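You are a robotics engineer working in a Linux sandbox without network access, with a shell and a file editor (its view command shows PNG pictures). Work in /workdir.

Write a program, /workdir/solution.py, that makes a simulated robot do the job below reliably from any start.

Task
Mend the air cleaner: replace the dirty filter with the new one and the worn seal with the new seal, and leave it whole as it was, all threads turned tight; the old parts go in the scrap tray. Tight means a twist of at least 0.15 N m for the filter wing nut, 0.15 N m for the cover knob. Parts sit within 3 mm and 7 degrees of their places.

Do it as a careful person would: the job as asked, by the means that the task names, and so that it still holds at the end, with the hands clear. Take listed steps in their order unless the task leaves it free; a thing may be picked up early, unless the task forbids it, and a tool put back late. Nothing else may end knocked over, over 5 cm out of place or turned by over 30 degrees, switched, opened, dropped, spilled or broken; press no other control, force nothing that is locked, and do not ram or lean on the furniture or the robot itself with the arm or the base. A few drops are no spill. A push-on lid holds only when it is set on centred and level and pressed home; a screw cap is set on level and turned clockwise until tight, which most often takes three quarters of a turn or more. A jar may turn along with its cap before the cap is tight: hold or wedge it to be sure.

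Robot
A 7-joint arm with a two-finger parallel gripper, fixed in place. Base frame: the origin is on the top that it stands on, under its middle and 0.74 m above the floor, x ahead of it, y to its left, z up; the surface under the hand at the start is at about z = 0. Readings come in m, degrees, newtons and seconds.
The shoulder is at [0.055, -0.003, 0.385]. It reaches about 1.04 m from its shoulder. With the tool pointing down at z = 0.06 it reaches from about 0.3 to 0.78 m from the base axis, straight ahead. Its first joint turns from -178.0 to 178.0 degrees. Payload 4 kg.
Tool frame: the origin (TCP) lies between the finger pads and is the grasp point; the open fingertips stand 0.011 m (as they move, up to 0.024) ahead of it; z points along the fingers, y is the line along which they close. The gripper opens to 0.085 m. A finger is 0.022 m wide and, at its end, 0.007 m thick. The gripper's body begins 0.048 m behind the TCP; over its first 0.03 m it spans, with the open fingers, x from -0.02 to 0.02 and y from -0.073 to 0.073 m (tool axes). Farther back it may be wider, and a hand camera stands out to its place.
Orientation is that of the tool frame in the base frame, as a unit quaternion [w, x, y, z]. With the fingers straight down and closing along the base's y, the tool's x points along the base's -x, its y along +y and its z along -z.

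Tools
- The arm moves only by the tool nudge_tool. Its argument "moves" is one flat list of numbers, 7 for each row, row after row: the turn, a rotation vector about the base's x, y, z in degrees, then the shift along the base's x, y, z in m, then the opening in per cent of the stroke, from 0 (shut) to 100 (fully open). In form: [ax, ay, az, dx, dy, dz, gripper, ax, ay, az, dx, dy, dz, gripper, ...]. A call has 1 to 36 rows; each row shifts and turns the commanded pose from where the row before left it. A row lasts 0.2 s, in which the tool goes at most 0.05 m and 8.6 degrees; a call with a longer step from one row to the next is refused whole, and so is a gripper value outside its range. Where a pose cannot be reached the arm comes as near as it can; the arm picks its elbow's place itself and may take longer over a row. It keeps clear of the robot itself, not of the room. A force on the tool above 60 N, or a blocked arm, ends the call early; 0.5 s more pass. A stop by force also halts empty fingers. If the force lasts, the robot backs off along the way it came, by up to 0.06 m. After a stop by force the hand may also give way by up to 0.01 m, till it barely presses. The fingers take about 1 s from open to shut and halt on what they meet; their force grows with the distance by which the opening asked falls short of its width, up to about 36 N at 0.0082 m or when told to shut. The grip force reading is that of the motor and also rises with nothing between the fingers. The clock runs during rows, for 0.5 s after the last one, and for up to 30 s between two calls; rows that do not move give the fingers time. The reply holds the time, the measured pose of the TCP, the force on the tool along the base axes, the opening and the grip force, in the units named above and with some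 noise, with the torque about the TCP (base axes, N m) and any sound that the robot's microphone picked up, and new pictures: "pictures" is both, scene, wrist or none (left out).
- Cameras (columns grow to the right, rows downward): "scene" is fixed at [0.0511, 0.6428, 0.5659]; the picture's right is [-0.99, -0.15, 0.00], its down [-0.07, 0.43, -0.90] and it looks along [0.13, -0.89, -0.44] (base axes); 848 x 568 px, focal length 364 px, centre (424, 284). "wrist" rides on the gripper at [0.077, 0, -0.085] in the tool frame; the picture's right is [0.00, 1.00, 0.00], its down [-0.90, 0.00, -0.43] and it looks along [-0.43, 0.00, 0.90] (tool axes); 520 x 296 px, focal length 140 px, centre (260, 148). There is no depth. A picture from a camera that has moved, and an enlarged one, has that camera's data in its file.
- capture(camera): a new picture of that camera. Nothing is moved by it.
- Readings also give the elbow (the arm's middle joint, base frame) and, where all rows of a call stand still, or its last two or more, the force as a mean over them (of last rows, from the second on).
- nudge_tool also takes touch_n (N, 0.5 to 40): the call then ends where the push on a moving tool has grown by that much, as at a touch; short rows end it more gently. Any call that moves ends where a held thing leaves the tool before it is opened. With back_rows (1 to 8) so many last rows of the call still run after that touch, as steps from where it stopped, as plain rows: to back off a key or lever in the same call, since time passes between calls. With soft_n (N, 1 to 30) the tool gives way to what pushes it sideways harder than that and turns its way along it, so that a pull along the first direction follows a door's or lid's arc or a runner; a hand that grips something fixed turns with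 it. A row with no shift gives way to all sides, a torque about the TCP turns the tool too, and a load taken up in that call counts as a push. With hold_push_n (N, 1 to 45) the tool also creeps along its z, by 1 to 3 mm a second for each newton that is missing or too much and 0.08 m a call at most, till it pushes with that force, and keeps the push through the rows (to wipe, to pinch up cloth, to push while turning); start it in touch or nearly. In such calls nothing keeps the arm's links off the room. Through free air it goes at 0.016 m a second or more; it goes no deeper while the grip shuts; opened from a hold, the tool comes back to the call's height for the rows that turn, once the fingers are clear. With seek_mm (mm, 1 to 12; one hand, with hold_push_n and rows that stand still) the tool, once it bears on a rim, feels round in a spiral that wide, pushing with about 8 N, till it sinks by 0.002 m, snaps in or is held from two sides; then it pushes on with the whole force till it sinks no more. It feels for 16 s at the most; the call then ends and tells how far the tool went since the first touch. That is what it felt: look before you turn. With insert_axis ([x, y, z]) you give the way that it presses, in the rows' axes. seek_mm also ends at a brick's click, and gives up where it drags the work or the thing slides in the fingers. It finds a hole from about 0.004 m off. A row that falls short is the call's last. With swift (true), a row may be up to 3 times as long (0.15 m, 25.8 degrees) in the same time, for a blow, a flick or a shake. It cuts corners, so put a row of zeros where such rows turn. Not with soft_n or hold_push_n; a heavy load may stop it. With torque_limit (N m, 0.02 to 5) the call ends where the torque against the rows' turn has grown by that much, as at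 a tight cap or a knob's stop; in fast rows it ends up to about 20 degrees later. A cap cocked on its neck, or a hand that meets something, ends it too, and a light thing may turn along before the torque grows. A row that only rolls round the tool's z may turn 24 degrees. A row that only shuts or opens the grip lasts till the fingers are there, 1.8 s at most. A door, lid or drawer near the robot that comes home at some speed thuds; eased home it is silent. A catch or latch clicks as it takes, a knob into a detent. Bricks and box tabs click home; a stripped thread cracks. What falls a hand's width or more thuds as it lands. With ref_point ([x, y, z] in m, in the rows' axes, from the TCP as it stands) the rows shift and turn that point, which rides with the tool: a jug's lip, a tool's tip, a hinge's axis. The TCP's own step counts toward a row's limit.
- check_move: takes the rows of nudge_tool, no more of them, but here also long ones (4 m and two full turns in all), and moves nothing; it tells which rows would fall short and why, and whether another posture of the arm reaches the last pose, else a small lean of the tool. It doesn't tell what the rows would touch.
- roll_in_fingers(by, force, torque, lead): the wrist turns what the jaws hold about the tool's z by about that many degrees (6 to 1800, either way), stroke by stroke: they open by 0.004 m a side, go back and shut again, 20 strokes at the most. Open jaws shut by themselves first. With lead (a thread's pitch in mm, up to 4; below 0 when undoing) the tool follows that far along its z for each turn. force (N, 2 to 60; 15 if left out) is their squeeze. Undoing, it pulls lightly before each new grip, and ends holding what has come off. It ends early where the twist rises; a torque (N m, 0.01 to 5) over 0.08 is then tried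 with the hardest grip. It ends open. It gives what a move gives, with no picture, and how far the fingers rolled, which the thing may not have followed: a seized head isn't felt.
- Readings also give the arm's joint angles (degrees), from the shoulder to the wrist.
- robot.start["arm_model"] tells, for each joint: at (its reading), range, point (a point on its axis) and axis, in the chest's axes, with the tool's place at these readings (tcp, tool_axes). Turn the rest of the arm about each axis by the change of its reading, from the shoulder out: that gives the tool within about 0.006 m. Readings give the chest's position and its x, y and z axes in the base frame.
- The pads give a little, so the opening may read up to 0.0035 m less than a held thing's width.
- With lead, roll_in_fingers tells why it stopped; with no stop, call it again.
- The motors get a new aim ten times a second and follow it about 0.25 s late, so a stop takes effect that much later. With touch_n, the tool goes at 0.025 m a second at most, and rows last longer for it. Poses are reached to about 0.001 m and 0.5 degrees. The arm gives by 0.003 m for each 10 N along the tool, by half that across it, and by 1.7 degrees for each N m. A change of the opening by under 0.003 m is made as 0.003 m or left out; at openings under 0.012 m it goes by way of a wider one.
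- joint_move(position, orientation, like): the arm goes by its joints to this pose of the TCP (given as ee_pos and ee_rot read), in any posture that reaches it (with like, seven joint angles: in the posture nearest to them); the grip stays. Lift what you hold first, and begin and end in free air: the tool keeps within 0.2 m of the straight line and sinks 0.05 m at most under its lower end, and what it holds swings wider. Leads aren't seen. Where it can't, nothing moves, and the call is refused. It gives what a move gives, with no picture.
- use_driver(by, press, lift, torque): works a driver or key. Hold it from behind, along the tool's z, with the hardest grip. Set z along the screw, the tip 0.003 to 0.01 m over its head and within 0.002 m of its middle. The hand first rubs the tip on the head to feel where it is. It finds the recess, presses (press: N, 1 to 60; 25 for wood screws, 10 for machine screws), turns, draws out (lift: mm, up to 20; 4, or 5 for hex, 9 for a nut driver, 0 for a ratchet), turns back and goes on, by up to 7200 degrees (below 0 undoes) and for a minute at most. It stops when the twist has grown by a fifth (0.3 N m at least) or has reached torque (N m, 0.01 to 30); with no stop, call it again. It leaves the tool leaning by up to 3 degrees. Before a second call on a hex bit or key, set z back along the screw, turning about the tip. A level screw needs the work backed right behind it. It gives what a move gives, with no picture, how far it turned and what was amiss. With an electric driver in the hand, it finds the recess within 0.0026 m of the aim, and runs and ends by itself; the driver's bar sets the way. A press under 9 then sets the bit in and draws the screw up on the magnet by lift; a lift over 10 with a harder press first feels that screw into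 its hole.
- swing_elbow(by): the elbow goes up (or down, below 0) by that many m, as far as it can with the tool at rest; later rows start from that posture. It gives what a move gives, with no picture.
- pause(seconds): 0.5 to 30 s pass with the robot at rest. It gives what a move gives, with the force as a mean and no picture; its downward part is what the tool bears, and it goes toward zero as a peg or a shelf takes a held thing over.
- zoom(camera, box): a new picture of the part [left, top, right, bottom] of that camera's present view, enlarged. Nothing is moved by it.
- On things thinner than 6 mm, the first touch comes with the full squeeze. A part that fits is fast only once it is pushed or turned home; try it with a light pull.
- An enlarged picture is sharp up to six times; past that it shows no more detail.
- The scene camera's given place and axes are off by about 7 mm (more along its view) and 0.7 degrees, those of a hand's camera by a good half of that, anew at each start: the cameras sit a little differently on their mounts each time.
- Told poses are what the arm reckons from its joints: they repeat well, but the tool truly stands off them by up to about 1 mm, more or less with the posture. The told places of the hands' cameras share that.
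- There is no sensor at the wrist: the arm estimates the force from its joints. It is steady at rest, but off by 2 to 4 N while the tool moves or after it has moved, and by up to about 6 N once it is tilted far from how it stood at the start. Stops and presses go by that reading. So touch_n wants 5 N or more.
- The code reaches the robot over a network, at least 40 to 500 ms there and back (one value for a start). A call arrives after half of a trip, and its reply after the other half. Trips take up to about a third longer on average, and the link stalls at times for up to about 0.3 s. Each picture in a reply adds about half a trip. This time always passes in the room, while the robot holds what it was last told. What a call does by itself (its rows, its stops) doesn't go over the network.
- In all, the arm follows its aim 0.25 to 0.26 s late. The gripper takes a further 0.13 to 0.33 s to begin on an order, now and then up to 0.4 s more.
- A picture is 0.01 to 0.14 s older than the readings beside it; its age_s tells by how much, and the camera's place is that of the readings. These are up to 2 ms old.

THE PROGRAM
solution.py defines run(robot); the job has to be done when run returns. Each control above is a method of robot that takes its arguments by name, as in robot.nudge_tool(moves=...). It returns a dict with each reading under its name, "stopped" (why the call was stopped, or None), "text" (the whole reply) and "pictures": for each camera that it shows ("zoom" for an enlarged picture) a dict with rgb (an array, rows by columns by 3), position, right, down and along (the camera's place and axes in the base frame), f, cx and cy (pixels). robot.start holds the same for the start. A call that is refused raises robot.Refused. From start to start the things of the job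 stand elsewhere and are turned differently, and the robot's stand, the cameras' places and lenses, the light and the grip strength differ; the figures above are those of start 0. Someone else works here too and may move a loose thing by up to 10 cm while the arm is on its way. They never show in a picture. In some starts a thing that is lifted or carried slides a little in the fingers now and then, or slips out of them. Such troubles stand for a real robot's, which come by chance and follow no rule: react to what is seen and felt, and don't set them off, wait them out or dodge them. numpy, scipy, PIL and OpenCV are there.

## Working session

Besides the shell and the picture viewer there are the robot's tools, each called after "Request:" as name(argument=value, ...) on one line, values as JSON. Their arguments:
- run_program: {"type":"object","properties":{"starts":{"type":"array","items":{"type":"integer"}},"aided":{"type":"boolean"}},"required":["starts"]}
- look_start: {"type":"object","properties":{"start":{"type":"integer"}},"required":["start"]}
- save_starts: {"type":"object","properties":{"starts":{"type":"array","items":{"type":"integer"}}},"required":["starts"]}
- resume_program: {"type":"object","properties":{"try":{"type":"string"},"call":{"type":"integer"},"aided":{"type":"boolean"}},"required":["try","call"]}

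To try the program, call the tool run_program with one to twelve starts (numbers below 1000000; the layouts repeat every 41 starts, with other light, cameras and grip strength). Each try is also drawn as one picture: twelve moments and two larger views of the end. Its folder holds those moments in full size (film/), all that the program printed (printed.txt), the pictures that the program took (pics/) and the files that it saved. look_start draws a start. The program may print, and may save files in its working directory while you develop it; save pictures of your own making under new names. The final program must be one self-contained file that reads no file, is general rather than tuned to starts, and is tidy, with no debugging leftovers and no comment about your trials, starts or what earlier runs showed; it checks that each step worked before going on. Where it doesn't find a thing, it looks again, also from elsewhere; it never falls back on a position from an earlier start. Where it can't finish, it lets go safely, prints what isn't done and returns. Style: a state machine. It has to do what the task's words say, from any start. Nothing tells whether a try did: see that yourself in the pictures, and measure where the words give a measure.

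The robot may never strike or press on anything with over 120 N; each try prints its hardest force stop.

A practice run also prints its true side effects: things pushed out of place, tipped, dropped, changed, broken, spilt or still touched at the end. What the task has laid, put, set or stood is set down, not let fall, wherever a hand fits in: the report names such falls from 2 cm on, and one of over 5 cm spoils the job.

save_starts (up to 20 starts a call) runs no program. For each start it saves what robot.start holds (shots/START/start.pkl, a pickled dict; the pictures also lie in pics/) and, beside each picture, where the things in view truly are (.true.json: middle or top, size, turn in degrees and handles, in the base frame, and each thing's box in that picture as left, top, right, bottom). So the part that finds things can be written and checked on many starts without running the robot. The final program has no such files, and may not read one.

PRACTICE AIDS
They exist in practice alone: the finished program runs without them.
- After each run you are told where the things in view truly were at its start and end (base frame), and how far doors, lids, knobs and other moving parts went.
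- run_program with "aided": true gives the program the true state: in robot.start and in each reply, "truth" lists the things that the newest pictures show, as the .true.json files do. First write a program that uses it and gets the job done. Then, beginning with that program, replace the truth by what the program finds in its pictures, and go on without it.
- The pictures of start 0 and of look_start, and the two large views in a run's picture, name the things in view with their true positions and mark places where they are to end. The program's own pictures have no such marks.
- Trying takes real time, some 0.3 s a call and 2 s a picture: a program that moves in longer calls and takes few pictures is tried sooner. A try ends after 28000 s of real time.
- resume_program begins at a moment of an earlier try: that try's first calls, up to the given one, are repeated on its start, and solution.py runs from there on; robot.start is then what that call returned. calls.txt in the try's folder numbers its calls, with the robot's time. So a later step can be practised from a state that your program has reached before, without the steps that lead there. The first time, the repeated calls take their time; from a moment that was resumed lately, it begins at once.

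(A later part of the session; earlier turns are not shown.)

```bash
cd /workdir; cat src/c_vision.py
```

```text
# ---------------------------------------------------------------------------------------------
# Seeing
# ---------------------------------------------------------------------------------------------

def sample(image, pixels):
    """Interpolate an image at an array of (column, row) places; zero outside it."""
    pixels = (pixels - 0.5).astype(np.float32)
    return cv2.remap(image, pixels[..., 0], pixels[..., 1], cv2.INTER_LINEAR)


def ramp(value, low, high):
    return np.clip((value - low) / (high - low), 0, 1)


def band(value, limits, soft=0.06):
    return ramp(value, limits[0] - soft, limits[0] + soft) * ramp(value, limits[1] + soft, limits[1] - soft)


def told_camera(picture):
    axes = np.stack([picture["right"], picture["down"], picture["along"]], 1)
    return Pose(np.array(picture["position"]), Rotation.from_matrix(axes).as_matrix())


class View:
    """A picture with its camera.  A wrist view also knows the hand and which pixels that hides."""

    def __init__(self, picture, hand=None, seat=None, width=None):
        self.rgb = cv2.GaussianBlur(picture["rgb"].astype(np.float32), (0, 0), 0.7)
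        self.focal, self.centre = picture["f"], np.array([picture["cx"], picture["cy"]])
        self.camera, self.hand, self.width = told_camera(picture), hand, width
        self.clear = np.ones(self.rgb.shape[:2], np.float32)
        logs = np.log(self.rgb + 6)
        self.light = logs.mean(-1)
        self.red_green, self.green_blue = logs[..., 0] - logs[..., 1], logs[..., 1] - logs[..., 2]
        if hand is not None:
            self.reseat(seat)

    def reseat(self, seat):
        """Put the camera at this pose on the hand, and hide nothing but the hand."""
        self.camera = self.hand @ seat
        self.clear[:] = 1
        for ranges in finger_boxes(self.width):
            self.hide(self.hand.apply(box(*ranges)))

    def hide(self, points):
        corners = cv2.convexHull(np.clip(self.project(points), -3000, 3000).astype(np.int32))
        cv2.fillConvexPoly(self.clear, corners, 0)
        cv2.polylines(self.clear, [corners], True, 0, 5)

    def without(self, solids):
        """This view with these things hidden."""
        view = copy.copy(self)
        view.clear = self.clear.copy()
        for solid in solids:
            if solid.top < self.camera.p[2] - 0.02:
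                view.hide(solid.corners(0.002))
        return view

    def project(self, points):
        local = (points - self.camera.p) @ self.camera.R
        return self.centre + self.focal * local[..., :2] / np.maximum(local[..., 2:], 1e-3)

    def pixel_size(self, point):
        return max((point - self.camera.p) @ self.camera.R[:, 2], 0.02) / self.focal

    def tinted(self, part):
        if part.dark:
            return 0.3 * self.rgb.min(-1) - self.rgb.max(-1)
        tint = self.rgb @ np.float32(part.tint)
        return tint * 300 / (self.rgb.sum(-1) + 18) if part.shiny else tint

    def coloured_like(self, part):
        hue = band(self.red_green, part.hue[0]) * band(self.green_blue, part.hue[1])
        return np.maximum(hue, ramp(self.rgb[..., :2].min(-1), 205, 230) * part.shiny).astype(np.float32)

    def dark(self):
        return ramp(self.light - np.median(self.light), -0.3, -0.6)

    def bench_top(self):
        """How much each pixel looks like the bare bench, the bluest broad surface within reach."""
        blue = cv2.GaussianBlur(-self.red_green - self.green_blue, (0, 0), 0.8)
        spots = self.project(np.array([[polar(angle, radius, 0) for angle in range(-110, 111, 2)]
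                                       for radius in np.arange(0.2, 0.85, 0.02)]))
        seen = sample(self.clear, spots) > 0.99
        if seen.sum() < 50:
            return np.zeros_like(blue)
        blues, lights = sample(blue, spots)[seen], sample(self.light, spots)[seen]
        level = np.median(blues[blues > np.percentile(blues, 92) - 0.12])
        light = np.median(lights[blues > level - 0.1])
        return (band(blue - level, (-0.16, 0.3), 0.04) * ramp(self.light - light, 0.65, 0.5)
                * self.clear).astype(np.float32)


class Grid:
    """Square cells over a stretch of the bench; arrays on it are indexed [y, x]."""

    def __init__(self, middle, half, step):
        self.step = step
        self.xs, self.ys = (m + np.arange(-h, h + step / 2, step) for m, h in
                            zip(middle[:2], np.broadcast_to(half, 2)))
        self.x, self.y = np.meshgrid(self.xs, self.ys)

    def points(self, z=0.0):
        return np.stack([self.x, self.y, np.full(self.x.shape, z)], -1)

    def distance(self, point):
        return np.hypot(self.x - point[0], self.y - point[1])

    def pixels(self, points):
        return (points[..., :2] - (self.xs[0], self.ys[0])) / self.step + 0.5

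    def best(self, score):
        cell = np.unravel_index(np.argmax(score), score.shape)
        return np.array([self.x[cell], self.y[cell], 0.0]), float(score[cell])


def mean_over(kernel, values, valid):
    """Mean of the valid values under a kernel at every cell, and the share that was valid."""
    kernel = kernel.astype(np.float32) / kernel.sum()
    share = cv2.filter2D(valid, -1, kernel, borderType=cv2.BORDER_CONSTANT)
    total = cv2.filter2D(values * valid, -1, kernel, borderType=cv2.BORDER_CONSTANT)
    return total / np.maximum(share, 0.05), share


def contrast(view, likeness, part, grid, support):
    """For each cell, how much more alike the pixels on a part there are than those around; NaN where unseen."""
    inner, outer, z = part.patch
    margin = PLATE_RADIUS if part is PAN else part.radius * 1.1
    reach = Grid((0, 0), math.ceil(margin * 1.5 / grid.step) * grid.step, grid.step).distance((0, 0))
    pixels = view.project(grid.points(support + z))
    colour, valid = sample(likeness, pixels), sample(view.clear, pixels)
    inside, share = mean_over((reach >= inner) & (reach <= outer), colour, valid)
    around, _ = mean_over((reach >= margin) & (reach <= margin * 1.5), colour, valid)
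    return np.where(share > 0.6, inside - around, np.nan)


def agreed(scores):
    """Per cell the mean of the two best views, so that a hidden view does no harm."""
    ranked = -np.sort(-np.array(scores), axis=0)
    best = np.nan_to_num(ranked[0], nan=-1.0)
    if len(scores) == 1:
        return best
    return (best + np.where(np.isnan(ranked[1]), 0.6 * best, ranked[1])) / 2


def outline(view, part, pose, spacing=5):
    """Points on the part's visible edges (own frame), with the picture direction of falling tint."""
    eye = pose.inverse().apply(view.camera.p)
    hulls, points, normals = [], [np.zeros((0, 3))], [np.zeros((0, 2))]
    for piece in part.pieces:
        pixels = view.project(pose.apply(piece))
        order = cv2.convexHull(pixels.astype(np.float32), returnPoints=False)[:, 0]
        hulls.append((piece[order], pixels[order]))

    def uncovered(found, skip=None):
        pixels = view.project(pose.apply(found))
        keep = np.ones(len(found), bool)
        for index, (_, hull) in enumerate(hulls):
            if index != skip:
                contour = hull.astype(np.float32)
                keep &= [cv2.pointPolygonTest(contour, tuple(map(float, p)), True) < -1.5 for p in pixels]
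        return keep

    for index, (corners, pixels) in enumerate(hulls):
        sides = np.roll(pixels, -1, 0) - pixels
        lengths = np.linalg.norm(sides, axis=1) + 1e-9
        ends = np.cumsum(lengths)
        along = np.arange(spacing / 2, ends[-1], spacing)
        side = np.searchsorted(ends, along)
        share = (1 - (ends[side] - along) / lengths[side])[:, None]
        found = corners[side] * (1 - share) + np.roll(corners, -1, 0)[side] * share
        normal = sides[side][:, ::-1] * (1, -1) / lengths[side][:, None]
        normal *= np.sign(np.sum((pixels[side] - pixels.mean(0)) * normal, 1))[:, None]
        keep = uncovered(found, index) if len(found) else np.zeros(0, bool)
        points.append(found[keep])
        normals.append(normal[keep])
    for radius, z, sign in part.rings:
        count = int(np.clip(2 * np.pi * radius / view.pixel_size(pose.p) / spacing, 12, 120))
        found = circle(radius, z, count)
        pixels = view.project(pose.apply(found))
        normal = (np.roll(pixels, -1, 0) - np.roll(pixels, 1, 0))[:, ::-1] * (1, -1)
        normal *= sign * np.sign(np.sum((pixels - pixels.mean(0)) * normal, 1))[:, None]
        normal /= np.linalg.norm(normal, axis=1, keepdims=True) + 1e-9
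        # A bore's wall shows only where it faces the camera, its dark depth only where it does not.
        facing = np.sum((found - eye)[:, :2] * found[:, :2], 1) / radius / abs(eye[2] - z)
        keep = facing > 0.05 if part is PAN else (facing < 0.05) | (radius < 0.01)
        points.append(found[keep])
        normals.append(normal[keep])
    points, normals = np.vstack(points), np.vstack(normals)
    if len(points):
        keep = sample(view.clear, view.project(pose.apply(points))[None])[0] > 0.99
        points, normals = points[keep], normals[keep]
    return points, normals


def trace(view, part, pose, reach):
    """Find the picture's edges within `reach` (m) of the part's outline.

    Returns the model points, the pixels found for them, their normals and which ones are sharp.
    """
    points, normals = outline(view, part, pose)
    if not len(points):
        return points, normals, normals, np.zeros(0, bool)
    pixels = view.project(pose.apply(points))
    span = max(2.0, reach / view.pixel_size(pose.apply(UP * part.height)))
    steps = np.arange(-span - 1, span + 1.01, 0.5)
    places = pixels[:, None] + normals[:, None] * steps[:, None]
    profile = sample(view.tinted(part), places)
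    valid = sample(view.clear, places) > 0.99
    fall = (profile[:, :-4] - profile[:, 4:]) * (valid[:, :-4] & valid[:, 4:])
    steps = steps[2:-2]
    peak = np.clip(np.argmax(fall * (1 - 0.4 * (steps / span) ** 2), 1), 1, len(steps) - 2)
    before, top, after = (fall[np.arange(len(peak)), peak + k] for k in (-1, 0, 1))
    offset = steps[peak] + 0.25 * np.clip((before - after) / np.minimum(before - 2 * top + after, -1e-6), -2, 2)
    sharp = (top > 3.5) & (top >= before) & (top >= after)
    return points, pixels + normals * offset[:, None], normals, sharp


def misfit(view, pose, traced):
    """Distances (mm) from the outline at this pose to the traced edges."""
    points, pixels, normals, sharp = traced
    error = np.sum((view.project(pose.apply(points)) - pixels) * normals, 1)
    return (error * view.pixel_size(pose.apply(points.mean(0))) * 1000)[sharp] if len(points) else error


def fit_outline(view, part, place, spreads, reach):
    """Adjust the numbers that `place` turns into a pose until the outline lies on the picture's edges.

    `spreads` says how far from zero each number is likely to be.  Returns the numbers and the share
    of the outline that the picture bears out.
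    """
    spreads = np.array(spreads, float)
    scaled = np.zeros(len(spreads))
    for stage in (reach, reach / 2, reach / 4, 0.001, 0.001):
        traced = trace(view, part, place(scaled * spreads), stage)
        if traced[3].sum() < 10:
            return scaled * spreads, 0.0
        scaled = least_squares(lambda x: np.r_[misfit(view, place(x * spreads), traced), 0.3 * x], scaled,
                               loss="cauchy", f_scale=max(0.25, stage * 200), max_nfev=25).x
    pose = place(scaled * spreads)
    traced = trace(view, part, pose, 0.002)
    close = abs(misfit(view, pose, traced)) < max(0.5, 700 * view.pixel_size(pose.p))
    return scaled * spreads, close.sum() / max(len(traced[3]), 25)


def best_overlay(view, part, poses, shifts):
    """The pose and the shift, of those given, that lay the outline best on the picture's edges."""
    step = np.linalg.norm(shifts[1] - shifts[0]) / view.pixel_size(poses[0].p)
    tint = cv2.GaussianBlur(view.tinted(part), (0, 0), max(0.8, 0.5 * step))
    fall = -np.dstack([cv2.Sobel(tint, -1, 1, 0), cv2.Sobel(tint, -1, 0, 1)]) / 8
    fall *= (view.clear / np.sqrt((fall ** 2).sum(-1) + (4 / max(2, step)) ** 2))[..., None]
    best = -1.0, poses[0], shifts[0]
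    for pose in poses:
        points, normals = outline(view, part, pose, spacing=8)
        if len(points) >= 10:
            agreement = (sample(fall, view.project(pose.apply(points) + shifts[:, None])) * normals).sum(-1)
            scores = (np.maximum(agreement, 0) ** 3).mean(1)
            if scores.max() > best[0]:
                best = scores.max(), pose, shifts[scores.argmax()]
    return best[1:]


def turns_of(part, pose):
    """The poses that a part which is not round could be in, turned about its own axis."""
    turns = np.arange(-part.period / 2, part.period / 2, 5) if part.period else [0]
    return [pose @ Pose(np.zeros(3), rot_z(turn)) for turn in turns]


def looks_right(view, part, pose):
    """True if the part's colour shows at this pose, and the bore of its underside just if that faces up."""
    if part.mouth and not 25 < pose.tilt < 155:
        rings = np.array([circle(radius, part.height * (pose.tilt < 90)) for radius in part.mouth])
        bore, face = np.median(sample(view.light, view.project(pose.apply(rings))), 1)
        if (bore < face - 0.3) != (pose.tilt > 90):
            return False
    inner, outer, z = part.patch
    pixels = view.project(pose.apply(circle((inner + outer) / 2, z)))[None]
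    seen = sample(view.clear, pixels)
    return (sample(view.coloured_like(part), pixels) * seen).sum() > 0.3 * seen.sum() > 0


def measure_standing(view, part, near, within):
    """Pose of a part that stands upright at the height of `near`, and how sure that is (0 to 1)."""
    step = max(0.001, within / 20)
    shifts = Grid((0, 0), within, step).points().reshape(-1, 3)
    guess, shift = best_overlay(view, part, turns_of(part, Pose(near)), shifts)

    def place(x):
        return Pose(near + shift + (x[0], x[1], 0), guess.R @ rot_z(x[2]))

    numbers, sure = fit_outline(view, part, place, (0.005, 0.005, 8), 0.002 + step)
    return place(numbers), sure * looks_right(view, part, place(numbers))


def measure_fallen(view, part, places, within, solids=()):
    """Pose of a part that lies anyhow near one of these places and in no solid, and how sure that is (0 to 1)."""
    shape, step = whole(part), within / 20
    shifts = Grid((0, 0), within, step).points().reshape(-1, 3)
    middle = Pose(UP * part.height / 2)

    def fit(model, guess, freedom):
        def place(x):
            turn = rot_z(x[5]) @ guess.R @ Rotation.from_rotvec([*x[3:5], x[6]], degrees=True).as_matrix()
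            return Pose((guess @ middle).p + (x[0], x[1], max(x[2], -0.001)), turn) @ middle.inverse()

        spreads = (0.005, 0.005, 0.008 * freedom, 15 * freedom, 15 * freedom, 15, 10)
        numbers, sure = fit_outline(view, model, place, spreads, 0.002 + step)
        return place(numbers), sure * looks_right(view, part, place(numbers)), model

    def loosen(pose, _, model):
        free, sure, _ = fit(model, pose, 1)
        change = pose.inverse() @ free
        return pose if change.tilt < 7 and np.linalg.norm((change @ middle).p - middle.p) < 0.007 else free, sure

    def possible(pose):
        return (pose.apply(np.vstack(shape.pieces))[:, 2].min() < max(place[2] for place in places) + 0.012
                and all(solid.distance((pose @ middle).p) > -0.003 for solid in solids))

    def best(results):
        return max(((pose, sure * possible(pose)) for pose, sure, *_ in results), key=lambda result: result[1])

    found = []
    for place in places:
        found.append((*measure_standing(view, part, place, within), part))
        for tilt in part.tilts:
            poses = [resting(part, place, heading, tilt) for heading in range(0, 360, 10)]
            guess, shift = best_overlay(view, shape, poses, shifts)
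            found.append(fit(shape, guess.moved(shift), 0.001))
    lying = best(found)
    if lying[1] > 0.75:
        return lying
    propped = best(loosen(*result) for result in found)
    return propped if propped[1] > lying[1] + 0.2 else lying


def measure_held(view, part, expected, fresh):
    """Pose in the tool frame of the part between the pads, and how sure that is (0 to 1).

    One picture tells depth poorly, so only one thing is let vary at a time: a part may be a little off
    centre in a fresh grip, it may slide along the fingers, and it may, least likely, swing between them.
    """
    hand, pivot, model = view.hand, expected.apply(waist(part)), part
    if part.squeeze:
        squash = (1, min(1, view.width / part.grip_width), 1)
        model = dataclasses.replace(part, pieces=(part.pieces[0] * squash,))
    turns = range(-25, 26, 5) if part.period else [0]
    poses = [hand @ expected @ Pose(np.zeros(3), rot_z(turn)) for turn in turns]

    def fit(axis, low, high, swing):
        slides = np.arange(low, high + 0.0005, 0.001)[:, None] * np.eye(3)[axis]
        guess, shift = best_overlay(view, model, poses, slides @ hand.R.T)

        def in_hand(x):
            slide = shift @ hand.R + x[0] * np.eye(3)[axis] + (0, x[1], 0)
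            return (Pose(pivot + slide, rot_y(x[2] * swing)) @ Pose(-pivot) @ hand.inverse() @ guess
                    @ Pose(np.zeros(3), rot_z(x[3] * bool(part.period))))

        numbers, sure = fit_outline(view, model, lambda x: hand @ in_hand(x), (0.003, 0.0005, 3, 8), 0.0025)
        return in_hand(numbers), sure * looks_right(view, part, hand @ in_hand(numbers))

    if fresh:
        held, sure = fit(0, -0.001, 0.001, False)
        if sure > 0.5 and np.linalg.norm(held.p - expected.p) < 0.0017:
            return held, sure
    slid = fit(2, -0.004, 0.012, False)
    if slid[1] > 0.5 or part.lead:
        return slid
    swung = fit(2, -0.004, 0.012, True)
    return swung if swung[1] > slid[1] + 0.2 else slid


def calibrate_seat(views, seat, spot):
    """Find the wrist camera's true seat, and the cover's place, from several views of the cover."""
    spreads = np.array([0.004] * 3 + [0.006] * 3 + [0.03] * 2)
    scaled = np.zeros(8)

    def apply(x):
        shift, turn, slide = np.split(x * spreads, (3, 6))
        trial = seat @ Pose(shift, Rotation.from_rotvec(turn).as_matrix())
        for view in views:
            view.camera = view.hand @ trial
        return trial, Pose(spot + (*slide, 0))

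    def errors(x, traced):
        pose = apply(x)[1]
        return np.concatenate([misfit(view, pose, edges) for view, edges in zip(views, traced)] + [x])

    for reach in (0.016, 0.008, 0.004, 0.0015, 0.001):
        traced = [trace(view, COVER, apply(scaled)[1], reach) for view in views]
        scaled = least_squares(errors, scaled, args=(traced,), loss="cauchy", f_scale=max(0.4, reach * 200)).x
    seat, pose = apply(scaled)
    sure = min(np.sum(abs(misfit(view, pose, edges)) < 0.6) / max(len(edges[3]), 25)
               for view, edges in zip(views, traced))
    return seat, pose.p, sure


def tray_match(views, grid, last=None):
    """Best (pose, score) for the tray: a patch of its size that is not bench, with bench around it."""
    pixels = [view.project(grid.points(TRAY_HEIGHT / 2)) for view in views]
    valid = sum(sample(view.clear, uv) for view, uv in zip(views, pixels))
    bench = sum(sample(view.bench_top(), uv) for view, uv in zip(views, pixels)) / np.maximum(valid, 1e-3)
    valid = np.minimum(valid, 1)
    cells = Grid((0, 0), math.ceil(0.16 / grid.step) * grid.step, grid.step).points()
    best = Pose(np.zeros(3)), -1.0
    for yaw in range(0, 180, 3):
        beyond = (abs((cells @ rot_z(yaw))[..., :2]) - TRAY_SIZE / 2).max(-1)
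        inside, share = mean_over(beyond < -0.004, bench, valid)
        around, rim = mean_over((beyond > 0.004) & (beyond < 0.03), bench, valid)
        moved = 0 if last is None else ramp(grid.distance(last), 0.015, 0.03)
        spot, score = grid.best(np.where((share > 0.45) & (rim > 0.35), around - inside - 0.15 * moved, -1))
        if score > best[1]:
            best = Pose(spot, rot_z(yaw)), score
    return best
```

```bash
cd /workdir; cat src/d_bench.py src/e_arm.py
```

```text
# ---------------------------------------------------------------------------------------------
# The work place
# ---------------------------------------------------------------------------------------------

@dataclasses.dataclass
class Solid:
    """An upright prism from the bench to `top`: a rectangle with these half sides, grown by a radius."""
    pose: Pose
    top: float
    radius: float = 0.0
    half: tuple = (0.0, 0.0)
    wall: float = math.inf    # how thick it is, if hollow

    @classmethod
    def of(cls, part, pose):
        """The prisms that enclose a part."""
        middle, points = pose.apply(UP * part.height / 2), pose.apply(envelope(part))
        if part is COVER and pose.tilt < 8:
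            return [cls(Pose(middle), pose.p[2] + COVER_SHOULDER, part.radius),
                    cls(Pose(middle), pose.p[2] + part.height, part.grip_width / 2)]
        return [cls(Pose(middle), points[:, 2].max(), max(apart(point, middle) for point in points))]

    def beside(self, points):
        local = abs((points - self.pose.p) @ self.pose.R)[..., :2] - self.half
        outside = np.linalg.norm(np.maximum(local, 0), axis=-1) + np.minimum(local.max(-1), 0) - self.radius
        return np.maximum(outside, -outside - self.wall)

    def distance(self, points):
        beside, above = self.beside(points), points[..., 2] - self.top
        return np.where((beside > 0) & (above > 0), np.hypot(beside, above), np.maximum(beside, above))

    def corners(self, margin=0.0):
        (x, y), ring = self.half, circle(self.radius + margin, 0, 16)
        corners = box((-x, x), (-y, y), (0, self.top))[:, None] + ring
        return Pose(at_height(self.pose.p, 0), self.pose.R).apply(corners.reshape(-1, 3))


ROBOT_STAND = [Solid(Pose(np.array([0.0225, 0.0425, 0])), 0.10, half=(0.1025, 0.1675)),
               Solid(Pose(SHOULDER), 0.30, 0.055), Solid(Pose(np.array([-0.05, 0.17, 0])), 0.30, 0.04)]


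def arm_posture(hand):
    """The wrist and the elbow (kept up) for this tool pose, and the degrees left to a joint's limit."""
    wrist = hand.p - WRIST_TO_TCP * hand.R[:, 2]
    span = np.linalg.norm(wrist - SHOULDER)
    cosine = (span ** 2 - UPPER_ARM ** 2 - FOREARM ** 2) / (2 * UPPER_ARM * FOREARM)
    bend = math.acos(min(1.0, max(-1.0, cosine)))
    tilt = (math.atan2(apart(wrist, SHOULDER), wrist[2] - SHOULDER[2])
            - math.atan2(FOREARM * math.sin(bend), UPPER_ARM + FOREARM * math.cos(bend)))
    upper_arm = rot_z(bearing(wrist)) @ rot_y(math.degrees(tilt))
    forearm = upper_arm @ rot_y(math.degrees(bend))[:, 2]
    flex = math.acos(min(1.0, forearm @ hand.R[:, 2]))
    margin = min(145 - math.degrees(bend), 117 - math.degrees(flex), 112 - abs(bearing(wrist)),
                 (UPPER_ARM + FOREARM - span) * 600)
    return wrist, SHOULDER + UPPER_ARM * upper_arm[:, 2], margin


@functools.cache
def hand_points(width):
    """Points all over the hand, in the tool frame."""
    return np.vstack([box(*(np.linspace(low, high, 2 + int(abs(high - low) / 0.035)) for low, high in ranges))
                      for ranges in finger_boxes(width) + WRIST_BOXES])


class Bench:
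    """Where things are, and how much room they leave."""

    LEVELS = np.arange(0, 0.40, 0.01)
    TALLEST = 0.28
    BLOCKED = 100

    def __init__(self):
        self.grid = Grid((0.25, 0), (0.9, 1.05), 0.01)
        self.stud, self.plate_yaw = None, 0
        self.tray = None
        self.stack = [WORN_SEAL, DIRTY_FILTER, NUT, COVER, KNOB]
        self.loose = {}
        self.bare = np.ones(self.grid.x.shape, np.float32)
        self.room = np.ones((len(self.LEVELS), *self.grid.x.shape))

    def parts(self, without=()):
        """The parts whose places are known; `without` names some, or PAN for all on the stud, to leave out."""
        poses = dict(self.loose)
        if self.stud is not None and PAN not in without:
            poses.update({part: Pose(at_height(self.stud, part.seat)) for part in self.stack})
        return [solid for part, pose in poses.items() if part not in without for solid in Solid.of(part, pose)]

    def solids(self, without=()):
        """All known things; `without` names parts, PAN (the whole cleaner) or Goal.TRAY to leave out."""
        found = ROBOT_STAND + self.parts(without)
        if self.stud is not None and PAN not in without:
            middle = Pose(self.stud)
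            found += [self.plate(self.plate_yaw), Solid(middle, COVER.seat, PAN.radius),
                      Solid(middle, PAN.height, PAN.radius, wall=0.003),
                      Solid(middle, SPIGOT_TOP, SPIGOT_RADIUS), Solid(middle, STUD_TIP, 0.006)]
        if self.tray is not None and Goal.TRAY not in without:
            found += [self.tray_floor(), Solid(self.tray, TRAY_HEIGHT, half=TRAY_SIZE / 2, wall=TRAY_WALL)]
        return found

    def plate(self, yaw):
        return Solid(Pose(self.stud, rot_z(yaw)), PLATE_HEIGHT, 0.005, PLATE_SIZE / 2)

    def tray_floor(self):
        return Solid(self.tray, TRAY_FLOOR, half=TRAY_SIZE / 2)

    def in_tray(self, point):
        return self.tray_floor().beside(point) < -TRAY_WALL

    def stands_free(self, part):
        return part in self.loose and self.loose[part].tilt < 8 and self.loose[part].p[2] < 0.003

    def lies_in_tray(self, part):
        return part in self.loose and self.in_tray(self.loose[part].apply(UP * part.height / 2))

    def supports(self, part, place):
        """The heights of all that a part could be lying on near this place."""
        cells = Grid(place, 0.02, 0.005).points()
        tops = np.max([solid.top * (solid.beside(cells) < 0) for solid in self.solids((part,))
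                       if solid.wall == math.inf], 0)
        levels, counts = np.unique(tops, return_counts=True)
        return levels[counts >= 8]

    def chart_bare(self, views):
        """Map the bare bench: all that some view shows as such."""
        seen = np.max([sample(view.bench_top(), view.project(self.grid.points())) for view in views], axis=0)
        self.bare = ndimage.binary_opening(seen > 0.6, iterations=2).astype(np.float32)
        cells = self.grid.points()
        self.plate_yaw = min(range(0, 180, 3), key=lambda yaw: np.sum(
            seen * ramp(self.plate(yaw).beside(cells), 0.02, -0.02)))

    def known(self):
        """The map of the bare bench, with what the job's own things stand on."""
        if self.tray is None:
            return self.bare
        cells, own = self.grid.points(), self.solids()[len(ROBOT_STAND):]
        return np.maximum(self.bare, np.min([solid.beside(cells) for solid in own], 0) < 0.02)

    def chart_room(self, views):
        """Map the distance to unknown things, which fill all space that no line of sight has crossed."""
        free = np.zeros(self.room.shape, bool)
        for view in views:
            backdrop = view.bench_top()
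            for solid in ROBOT_STAND[:1] + self.solids()[len(ROBOT_STAND):]:
                corners = np.clip(view.project(solid.corners(0.015)), -3000, 3000).astype(np.int32)
                cv2.fillConvexPoly(backdrop, cv2.convexHull(corners), 1)
            backdrop = cv2.morphologyEx(backdrop * view.clear, cv2.MORPH_OPEN, np.ones((5, 5)))
            free |= np.array([sample(backdrop, view.project(self.grid.points(z))) > 0.5 for z in self.LEVELS])
        free[self.LEVELS > self.TALLEST] = True
        filled = np.logical_and.accumulate(~ndimage.binary_opening(free, np.ones((3, 1, 1))), axis=0)
        filled &= ndimage.binary_opening(filled[2])
        self.room = (ndimage.distance_transform_edt(~filled) - ndimage.distance_transform_edt(filled)) * 0.01

    def awkwardness(self, hand, points, solids):
        """Zero for a tool pose with ample reach and room for these points of it; over 4 for a bad one."""
        wrist, elbow, margin = arm_posture(hand)
        forearm = np.linspace(wrist, elbow, 6)[:4, None] + box(*[(-0.035, 0.035)] * 3)
        points = np.vstack([hand.apply(points), *forearm])
        cells = np.c_[points[:, 2] / 0.01, self.grid.pixels(points)[:, ::-1] - 0.5]
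        unknown = ndimage.map_coordinates(self.room, cells.T, order=1, mode="nearest").min()
        known = min(solid.distance(points).min() for solid in solids)
        return (5 * max(0, 1 - margin / 12) ** 2 + 5 * max(0, 1 - known / 0.02) ** 2
                + 2 * float(np.clip(1 - unknown / 0.04, 0, 2)) ** 2 + self.BLOCKED * (known < 0.001 or margin < -3))

    def likelihood(self, part, views, near=None):
        """A grid, and how likely the part is on each cell: by its colour and the bare bench around it."""
        step = max(0.0025, part.radius / 8)
        grid = Grid((0.25, 0), (0.9, 1.05), step) if near is None else Grid(near, 0.25, step)
        cells, whole_cleaner = self.grid.pixels(grid.points()), part is PAN or part in self.stack
        support = part.seat if whole_cleaner else 0.0
        others = self.parts((part, PAN) if whole_cleaner else (part,))
        score = agreed([contrast(view.without(others), view.coloured_like(part) * (view.dark() if part.dark else 1),
                                 part, grid, support) for view in views])
        reach = Grid((0, 0), 0.16, 0.01).distance((0, 0)) - (PLATE_RADIUS if whole_cleaner else part.radius)
        around, _ = mean_over((reach > 0.015) & (reach < 0.05), self.known(), np.ones_like(self.bare))
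        score *= 0.4 + 0.6 * ramp(sample(around, cells), 0.2, 0.7)
        if self.tray is not None and not whole_cleaner:
            others = self.solids((part,))
            strays = [contrast(view.without(others), 1 - view.bench_top(), part, grid, 0) for view in views]
            score += np.maximum(agreed(strays), 0) * sample(self.bare, cells)
        return grid, np.where(abs(grid.distance(SHOULDER) - 0.58) < 0.46, score, -1)

    def spot(self, part, views):
        """The most likely place of a part, and its score."""
        grid, score = self.likelihood(part, views)
        return grid.best(score)

    def parking(self, part, near, rejected=()):
        """Good places to set a part aside: near a point, with room all round and out of the way."""
        cells = self.grid.points()
        room = ndimage.distance_transform_edt(self.bare) * self.grid.step
        for solid in self.solids((part,)):
            room = np.minimum(room, solid.beside(cells))
        for other, pose in self.loose.items():
            if other in (NEW_SEAL, NEW_FILTER) and part is COVER:
                lane = Pose(pose.p, rot_z(bearing(pose.p))) @ Pose(np.array([-0.08, 0, 0]))
                room = np.minimum(room, Solid(lane, 0, half=(0.08, 0.02)).beside(cells))
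        for place in rejected:
            room = np.minimum(room, self.grid.distance(place))
        reach = self.grid.distance(SHOULDER)
        score = (np.minimum(room - part.radius, 0.055 if part is COVER else 0.075) - 0.15 * self.grid.distance(near)
                 - np.maximum(0, abs(reach - 0.47) - 0.14))
        score[abs(np.arctan2(self.grid.y, self.grid.x - SHOULDER[0])) > math.radians(98)] = -1
        places = []
        for _ in range(4):
            places.append(self.grid.best(score)[0])
            score[self.grid.distance(places[-1]) < 0.03] = -1
        return places

    def tray_places(self, part):
        """Free places for a part in the tray; the first part leaves room for the second."""
        x, y = TRAY_SIZE / 2 - TRAY_WALL - part.radius - 0.011
        places = self.tray.apply(box(np.linspace(-x, x, 5), (-y, 0, y), (TRAY_FLOOR,)))
        others = [solid for solid in self.parts((part, PAN)) if self.in_tray(solid.pose.p)]
        if not others:
            return [place for place in places if apart(place, self.tray.p) >= x - 0.001]
        gaps = np.min([other.beside(places) for other in others], 0) - part.radius
        return list(places[gaps >= min(0.01, gaps.max() - 0.002)])


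# ---------------------------------------------------------------------------------------------
# Moving
# ---------------------------------------------------------------------------------------------

FAST, CARRY, GENTLE, SLOW, CREEP = 0.04, 0.02, 0.01, 0.003, 0.001    # metres a row
SURVEY_HEIGHT = 0.42    # well over all that stands on the bench
SLIP = 0.005            # the fingers close by more than this only if their load has gone or swung round


def turn_between(a, b):
    return Rotation.from_matrix(b.R @ a.R.T).as_rotvec(degrees=True)


def between(start, end, share):
    turn = Rotation.from_rotvec(share * turn_between(start, end), degrees=True).as_matrix()
    return Pose(start.p + share * (end.p - start.p), turn @ start.R)


def swing(start, end, roll):
    """Poses from one tool pose to another, by which the wrist goes round the shoulder and unwinds `roll`.

    The hand changes its heading only while it hangs straight down, which keeps the wrist from flipping.
    """
    def coordinates(pose, roll):
        wrist = pose.p - WRIST_TO_TCP * pose.R[:, 2]
        angle = bearing(wrist)
        return np.array([angle, apart(wrist, SHOULDER), pose.p[2],
                         roll + wrap(pose.yaw - angle - roll), lean_of(pose)])

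    def pose_at(angle, radius, z, turn, lean):
        axes = tool_axes(angle + turn, lean)
        return Pose(at_height(polar(angle, radius, 0) + WRIST_TO_TCP * axes[:, 2], z), axes)

    first, last = coordinates(start, roll), coordinates(end, 0)
    knots = [first, last]
    if abs(first[3] - last[3]) > 10:
        knots[1:1] = [np.r_[(2 * near + far)[:3] / 3, near[3], 0]
                      for near, far in ((first, last), (last, first)) if abs(near[4]) > 10]
    poses = [start]
    for a, b in zip(knots, knots[1:]):
        count = 1 + int(max(abs(b - a) / (2.5, 0.025, 0.05, 10, 5)))
        poses += [pose_at(*values) for values in np.linspace(a, b, count + 1)[1:]]
    return poses


class Arm:
    """The robot's controls.  Rows add to the commanded pose, so that is tracked as `aim`."""

    def __init__(self, robot):
        self.robot, self.reading = robot, robot.start
        self.aim, self.opening = self.pose, STROKE
        self.lens = robot.start["pictures"]["wrist"]
        self.seat = self.pose.inverse() @ told_camera(self.lens)

    @property
    def pose(self):
        w, *xyz = self.reading["ee_rot"]
        return Pose(np.array(self.reading["ee_pos"]), Rotation.from_quat([*xyz, w]).as_matrix())

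    @property
    def width(self):
        return self.reading["width"]

    @property
    def clasps(self):
        """True if something keeps the fingers from the opening asked."""
        return self.width > 0.0015 and (self.width > self.opening + 0.001 or self.reading["finger_force"] > 2.5)

    @property
    def load(self):
        return -self.reading["force"][2]

    @property
    def twist(self):
        return self.reading["torque"][2]

    @property
    def roll(self):
        return self.reading["joint angles"][4] + self.reading["joint angles"][6]

    @property
    def wrist_reversed(self):
        return self.reading["joint angles"][5] < 0

    @property
    def cramped(self):
        elbow, forearm, wrist, hand = self.reading["joint angles"][3:]
        return not (8 < elbow < 143 and 0 <= wrist < 110 and max(abs(forearm), abs(hand)) < 168)

    def rows(self, poses):
        """Rows through these poses, rounded so that the robot takes them as they are, and their end."""
        values, end = [], self.aim
        for pose in poses:
            turn, shift = turn_between(end, pose).round(1), (pose.p - end.p).round(4)
            values += [*turn.tolist(), *shift.tolist(), 100 * self.opening / STROKE]
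            end = Pose(end.p + shift, Rotation.from_rotvec(turn, degrees=True).as_matrix() @ end.R)
        return values, end

    def follow(self, poses, **guard):
        """One row to each pose.  True if the guard (a touch or a torque) ended the move.

        The move goes on after a row that fell short, and after a soft thing's give that the robot took for a loss.
        """
        width = self.width
        for _ in range(5):
            moves, end = self.rows(poses)
            self.reading = self.robot.nudge_tool(moves=moves, **guard)
            stopped = self.reading["stopped"] or next((key for key in self.reading if "out of reach" in key), None)
            self.aim = self.pose if stopped else end
            if not stopped:
                return False
            if "left the tool" in stopped or self.width < width - SLIP:
                self.rest()
                if not self.clasps or self.width < width - SLIP:
                    raise Setback("the fingers have lost their hold")
            elif guard and "asked" in stopped:
                return True
            elif "out of reach" not in stopped:
                break
            poses = poses[np.argmin([200 * np.linalg.norm(pose.p - self.aim.p)
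                                     + np.linalg.norm(turn_between(pose, self.aim)) for pose in poses]):]
        raise Setback(stopped)

    def glide(self, knots, pace, **guard):
        """Go through these poses with a soft start and end.  True if the guard ended the move."""
        knots = [self.aim, *knots]
        marks = np.cumsum([0] + [max(np.linalg.norm(b.p - a.p) / pace,
                                     np.linalg.norm(turn_between(a, b)) / min(7.5, 300 * pace))
                                 for a, b in zip(knots, knots[1:])])
        if marks[-1] * pace < 0.0003:
            return False
        calls = math.ceil(marks[-1] / 34)
        count = math.ceil(marks[-1] / calls) + 2
        steps = np.minimum(3, np.minimum(np.arange(count), np.arange(count)[::-1]) + 1)
        for call in range(calls):
            shares = (call + np.cumsum(steps) / steps.sum()) / calls
            poses = [between(knots[int(place)], knots[math.ceil(place)], place % 1)
                     for place in np.interp(shares, marks / marks[-1], range(len(knots)))]
            if self.follow(poses, **guard):
                return True
        return False

    def go(self, target, pace, **guard):
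        return self.glide([target], pace, **guard)

    def rest(self):
        """Give the fingers time to come to rest."""
        self.reading = self.robot.pause(seconds=1)

    def settle(self, target, pace=GENTLE):
        """Go to a pose in free air and take out what the readings show to be left."""
        self.go(target, pace)
        error = max(np.linalg.norm(self.pose.p - target.p) * 1000, np.linalg.norm(turn_between(self.pose, target)))
        if error > 5:
            raise Setback("something is in the hand's way")
        if error > 0.7:
            self.aim = between(self.aim, self.pose, 1 if error > 1.5 else 0.5)
            self.go(target, GENTLE)

    def feel(self, target, pace, force=6):
        """Go straight towards a pose.  True if something stopped the tool twice at the same place."""
        stop = None
        while self.go(target, pace if stop is None else min(pace, 0.002), touch_n=force):
            if stop is not None and np.linalg.norm(self.pose.p - stop) < 0.0012:
                return True
            stop = self.pose.p
        return False

    def let_up(self, target):
        """End a push with the fingertips, which the robot may report as a thing leaving the tool."""
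        with contextlib.suppress(Setback):
            self.go(target, SLOW)
        self.go(target, SLOW)

    def seek(self):
        """Feel round for a hole, pressing down."""
        self.reading = self.robot.nudge_tool(moves=self.rows([self.aim] * 3)[0], hold_push_n=8, seek_mm=3,
                                             insert_axis=[0, 0, -1])
        self.aim = self.pose

    def grip(self, opening):
        """Open or shut the fingers; asked again if the call ends early."""
        self.opening = min(opening, STROKE)
        try:
            self.follow([self.aim])
        except Setback:
            self.follow([self.aim])

    def raise_elbow(self):
        if abs(self.reading["joint angles"][2]) > 35:
            self.reading = self.robot.swing_elbow(by=0.3)

    def reset_posture(self):
        """Go high and turn the joints to the posture that leaves the hand most room to roll."""
        angle = float(np.clip(bearing(self.aim.p), -70, 70))
        with contextlib.suppress(Setback):
            self.go(Pose(polar(angle, 0.45, SURVEY_HEIGHT), tool_axes(self.aim.yaw, 10)), FAST)
        self.raise_elbow()
        x, y, z, w = Rotation.from_matrix(tool_axes(angle, 20)).as_quat().tolist()
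        with contextlib.suppress(self.robot.Refused):
            self.reading = self.robot.joint_move(position=self.aim.p.tolist(), orientation=[w, x, y, z],
                                                 like=[angle, 10, 0, 95, 0, 55, 0])
            self.aim = self.pose

    def can_follow(self, poses):
        return "would fall short" not in self.robot.check_move(moves=self.rows(poses)[0])

    def look(self):
        return View(self.robot.capture(camera="wrist")["pictures"]["wrist"], self.pose, self.seat, self.width)

    def look_from_scene(self):
        return View(self.robot.capture(camera="scene")["pictures"]["scene"])

    def close_up(self, point, half):
        """An enlarged wrist view that reaches `half` above and below a point."""
        x, y, depth = (self.pose @ self.seat).inverse().apply(point)
        size = np.array(self.lens["rgb"].shape[1::-1])
        reach = size / size[1] * np.clip(self.lens["f"] * half / depth, 25, size[1] / 2)
        middle = np.array([self.lens["cx"], self.lens["cy"]]) + self.lens["f"] * np.array([x, y]) / depth
        middle = np.clip(middle, reach, size - reach)
        reply = self.robot.zoom(camera="wrist", box=[int(edge) for edge in (*(middle - reach), *(middle + reach))])
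        return View(reply["pictures"]["zoom"], self.pose, self.seat, self.width)
```

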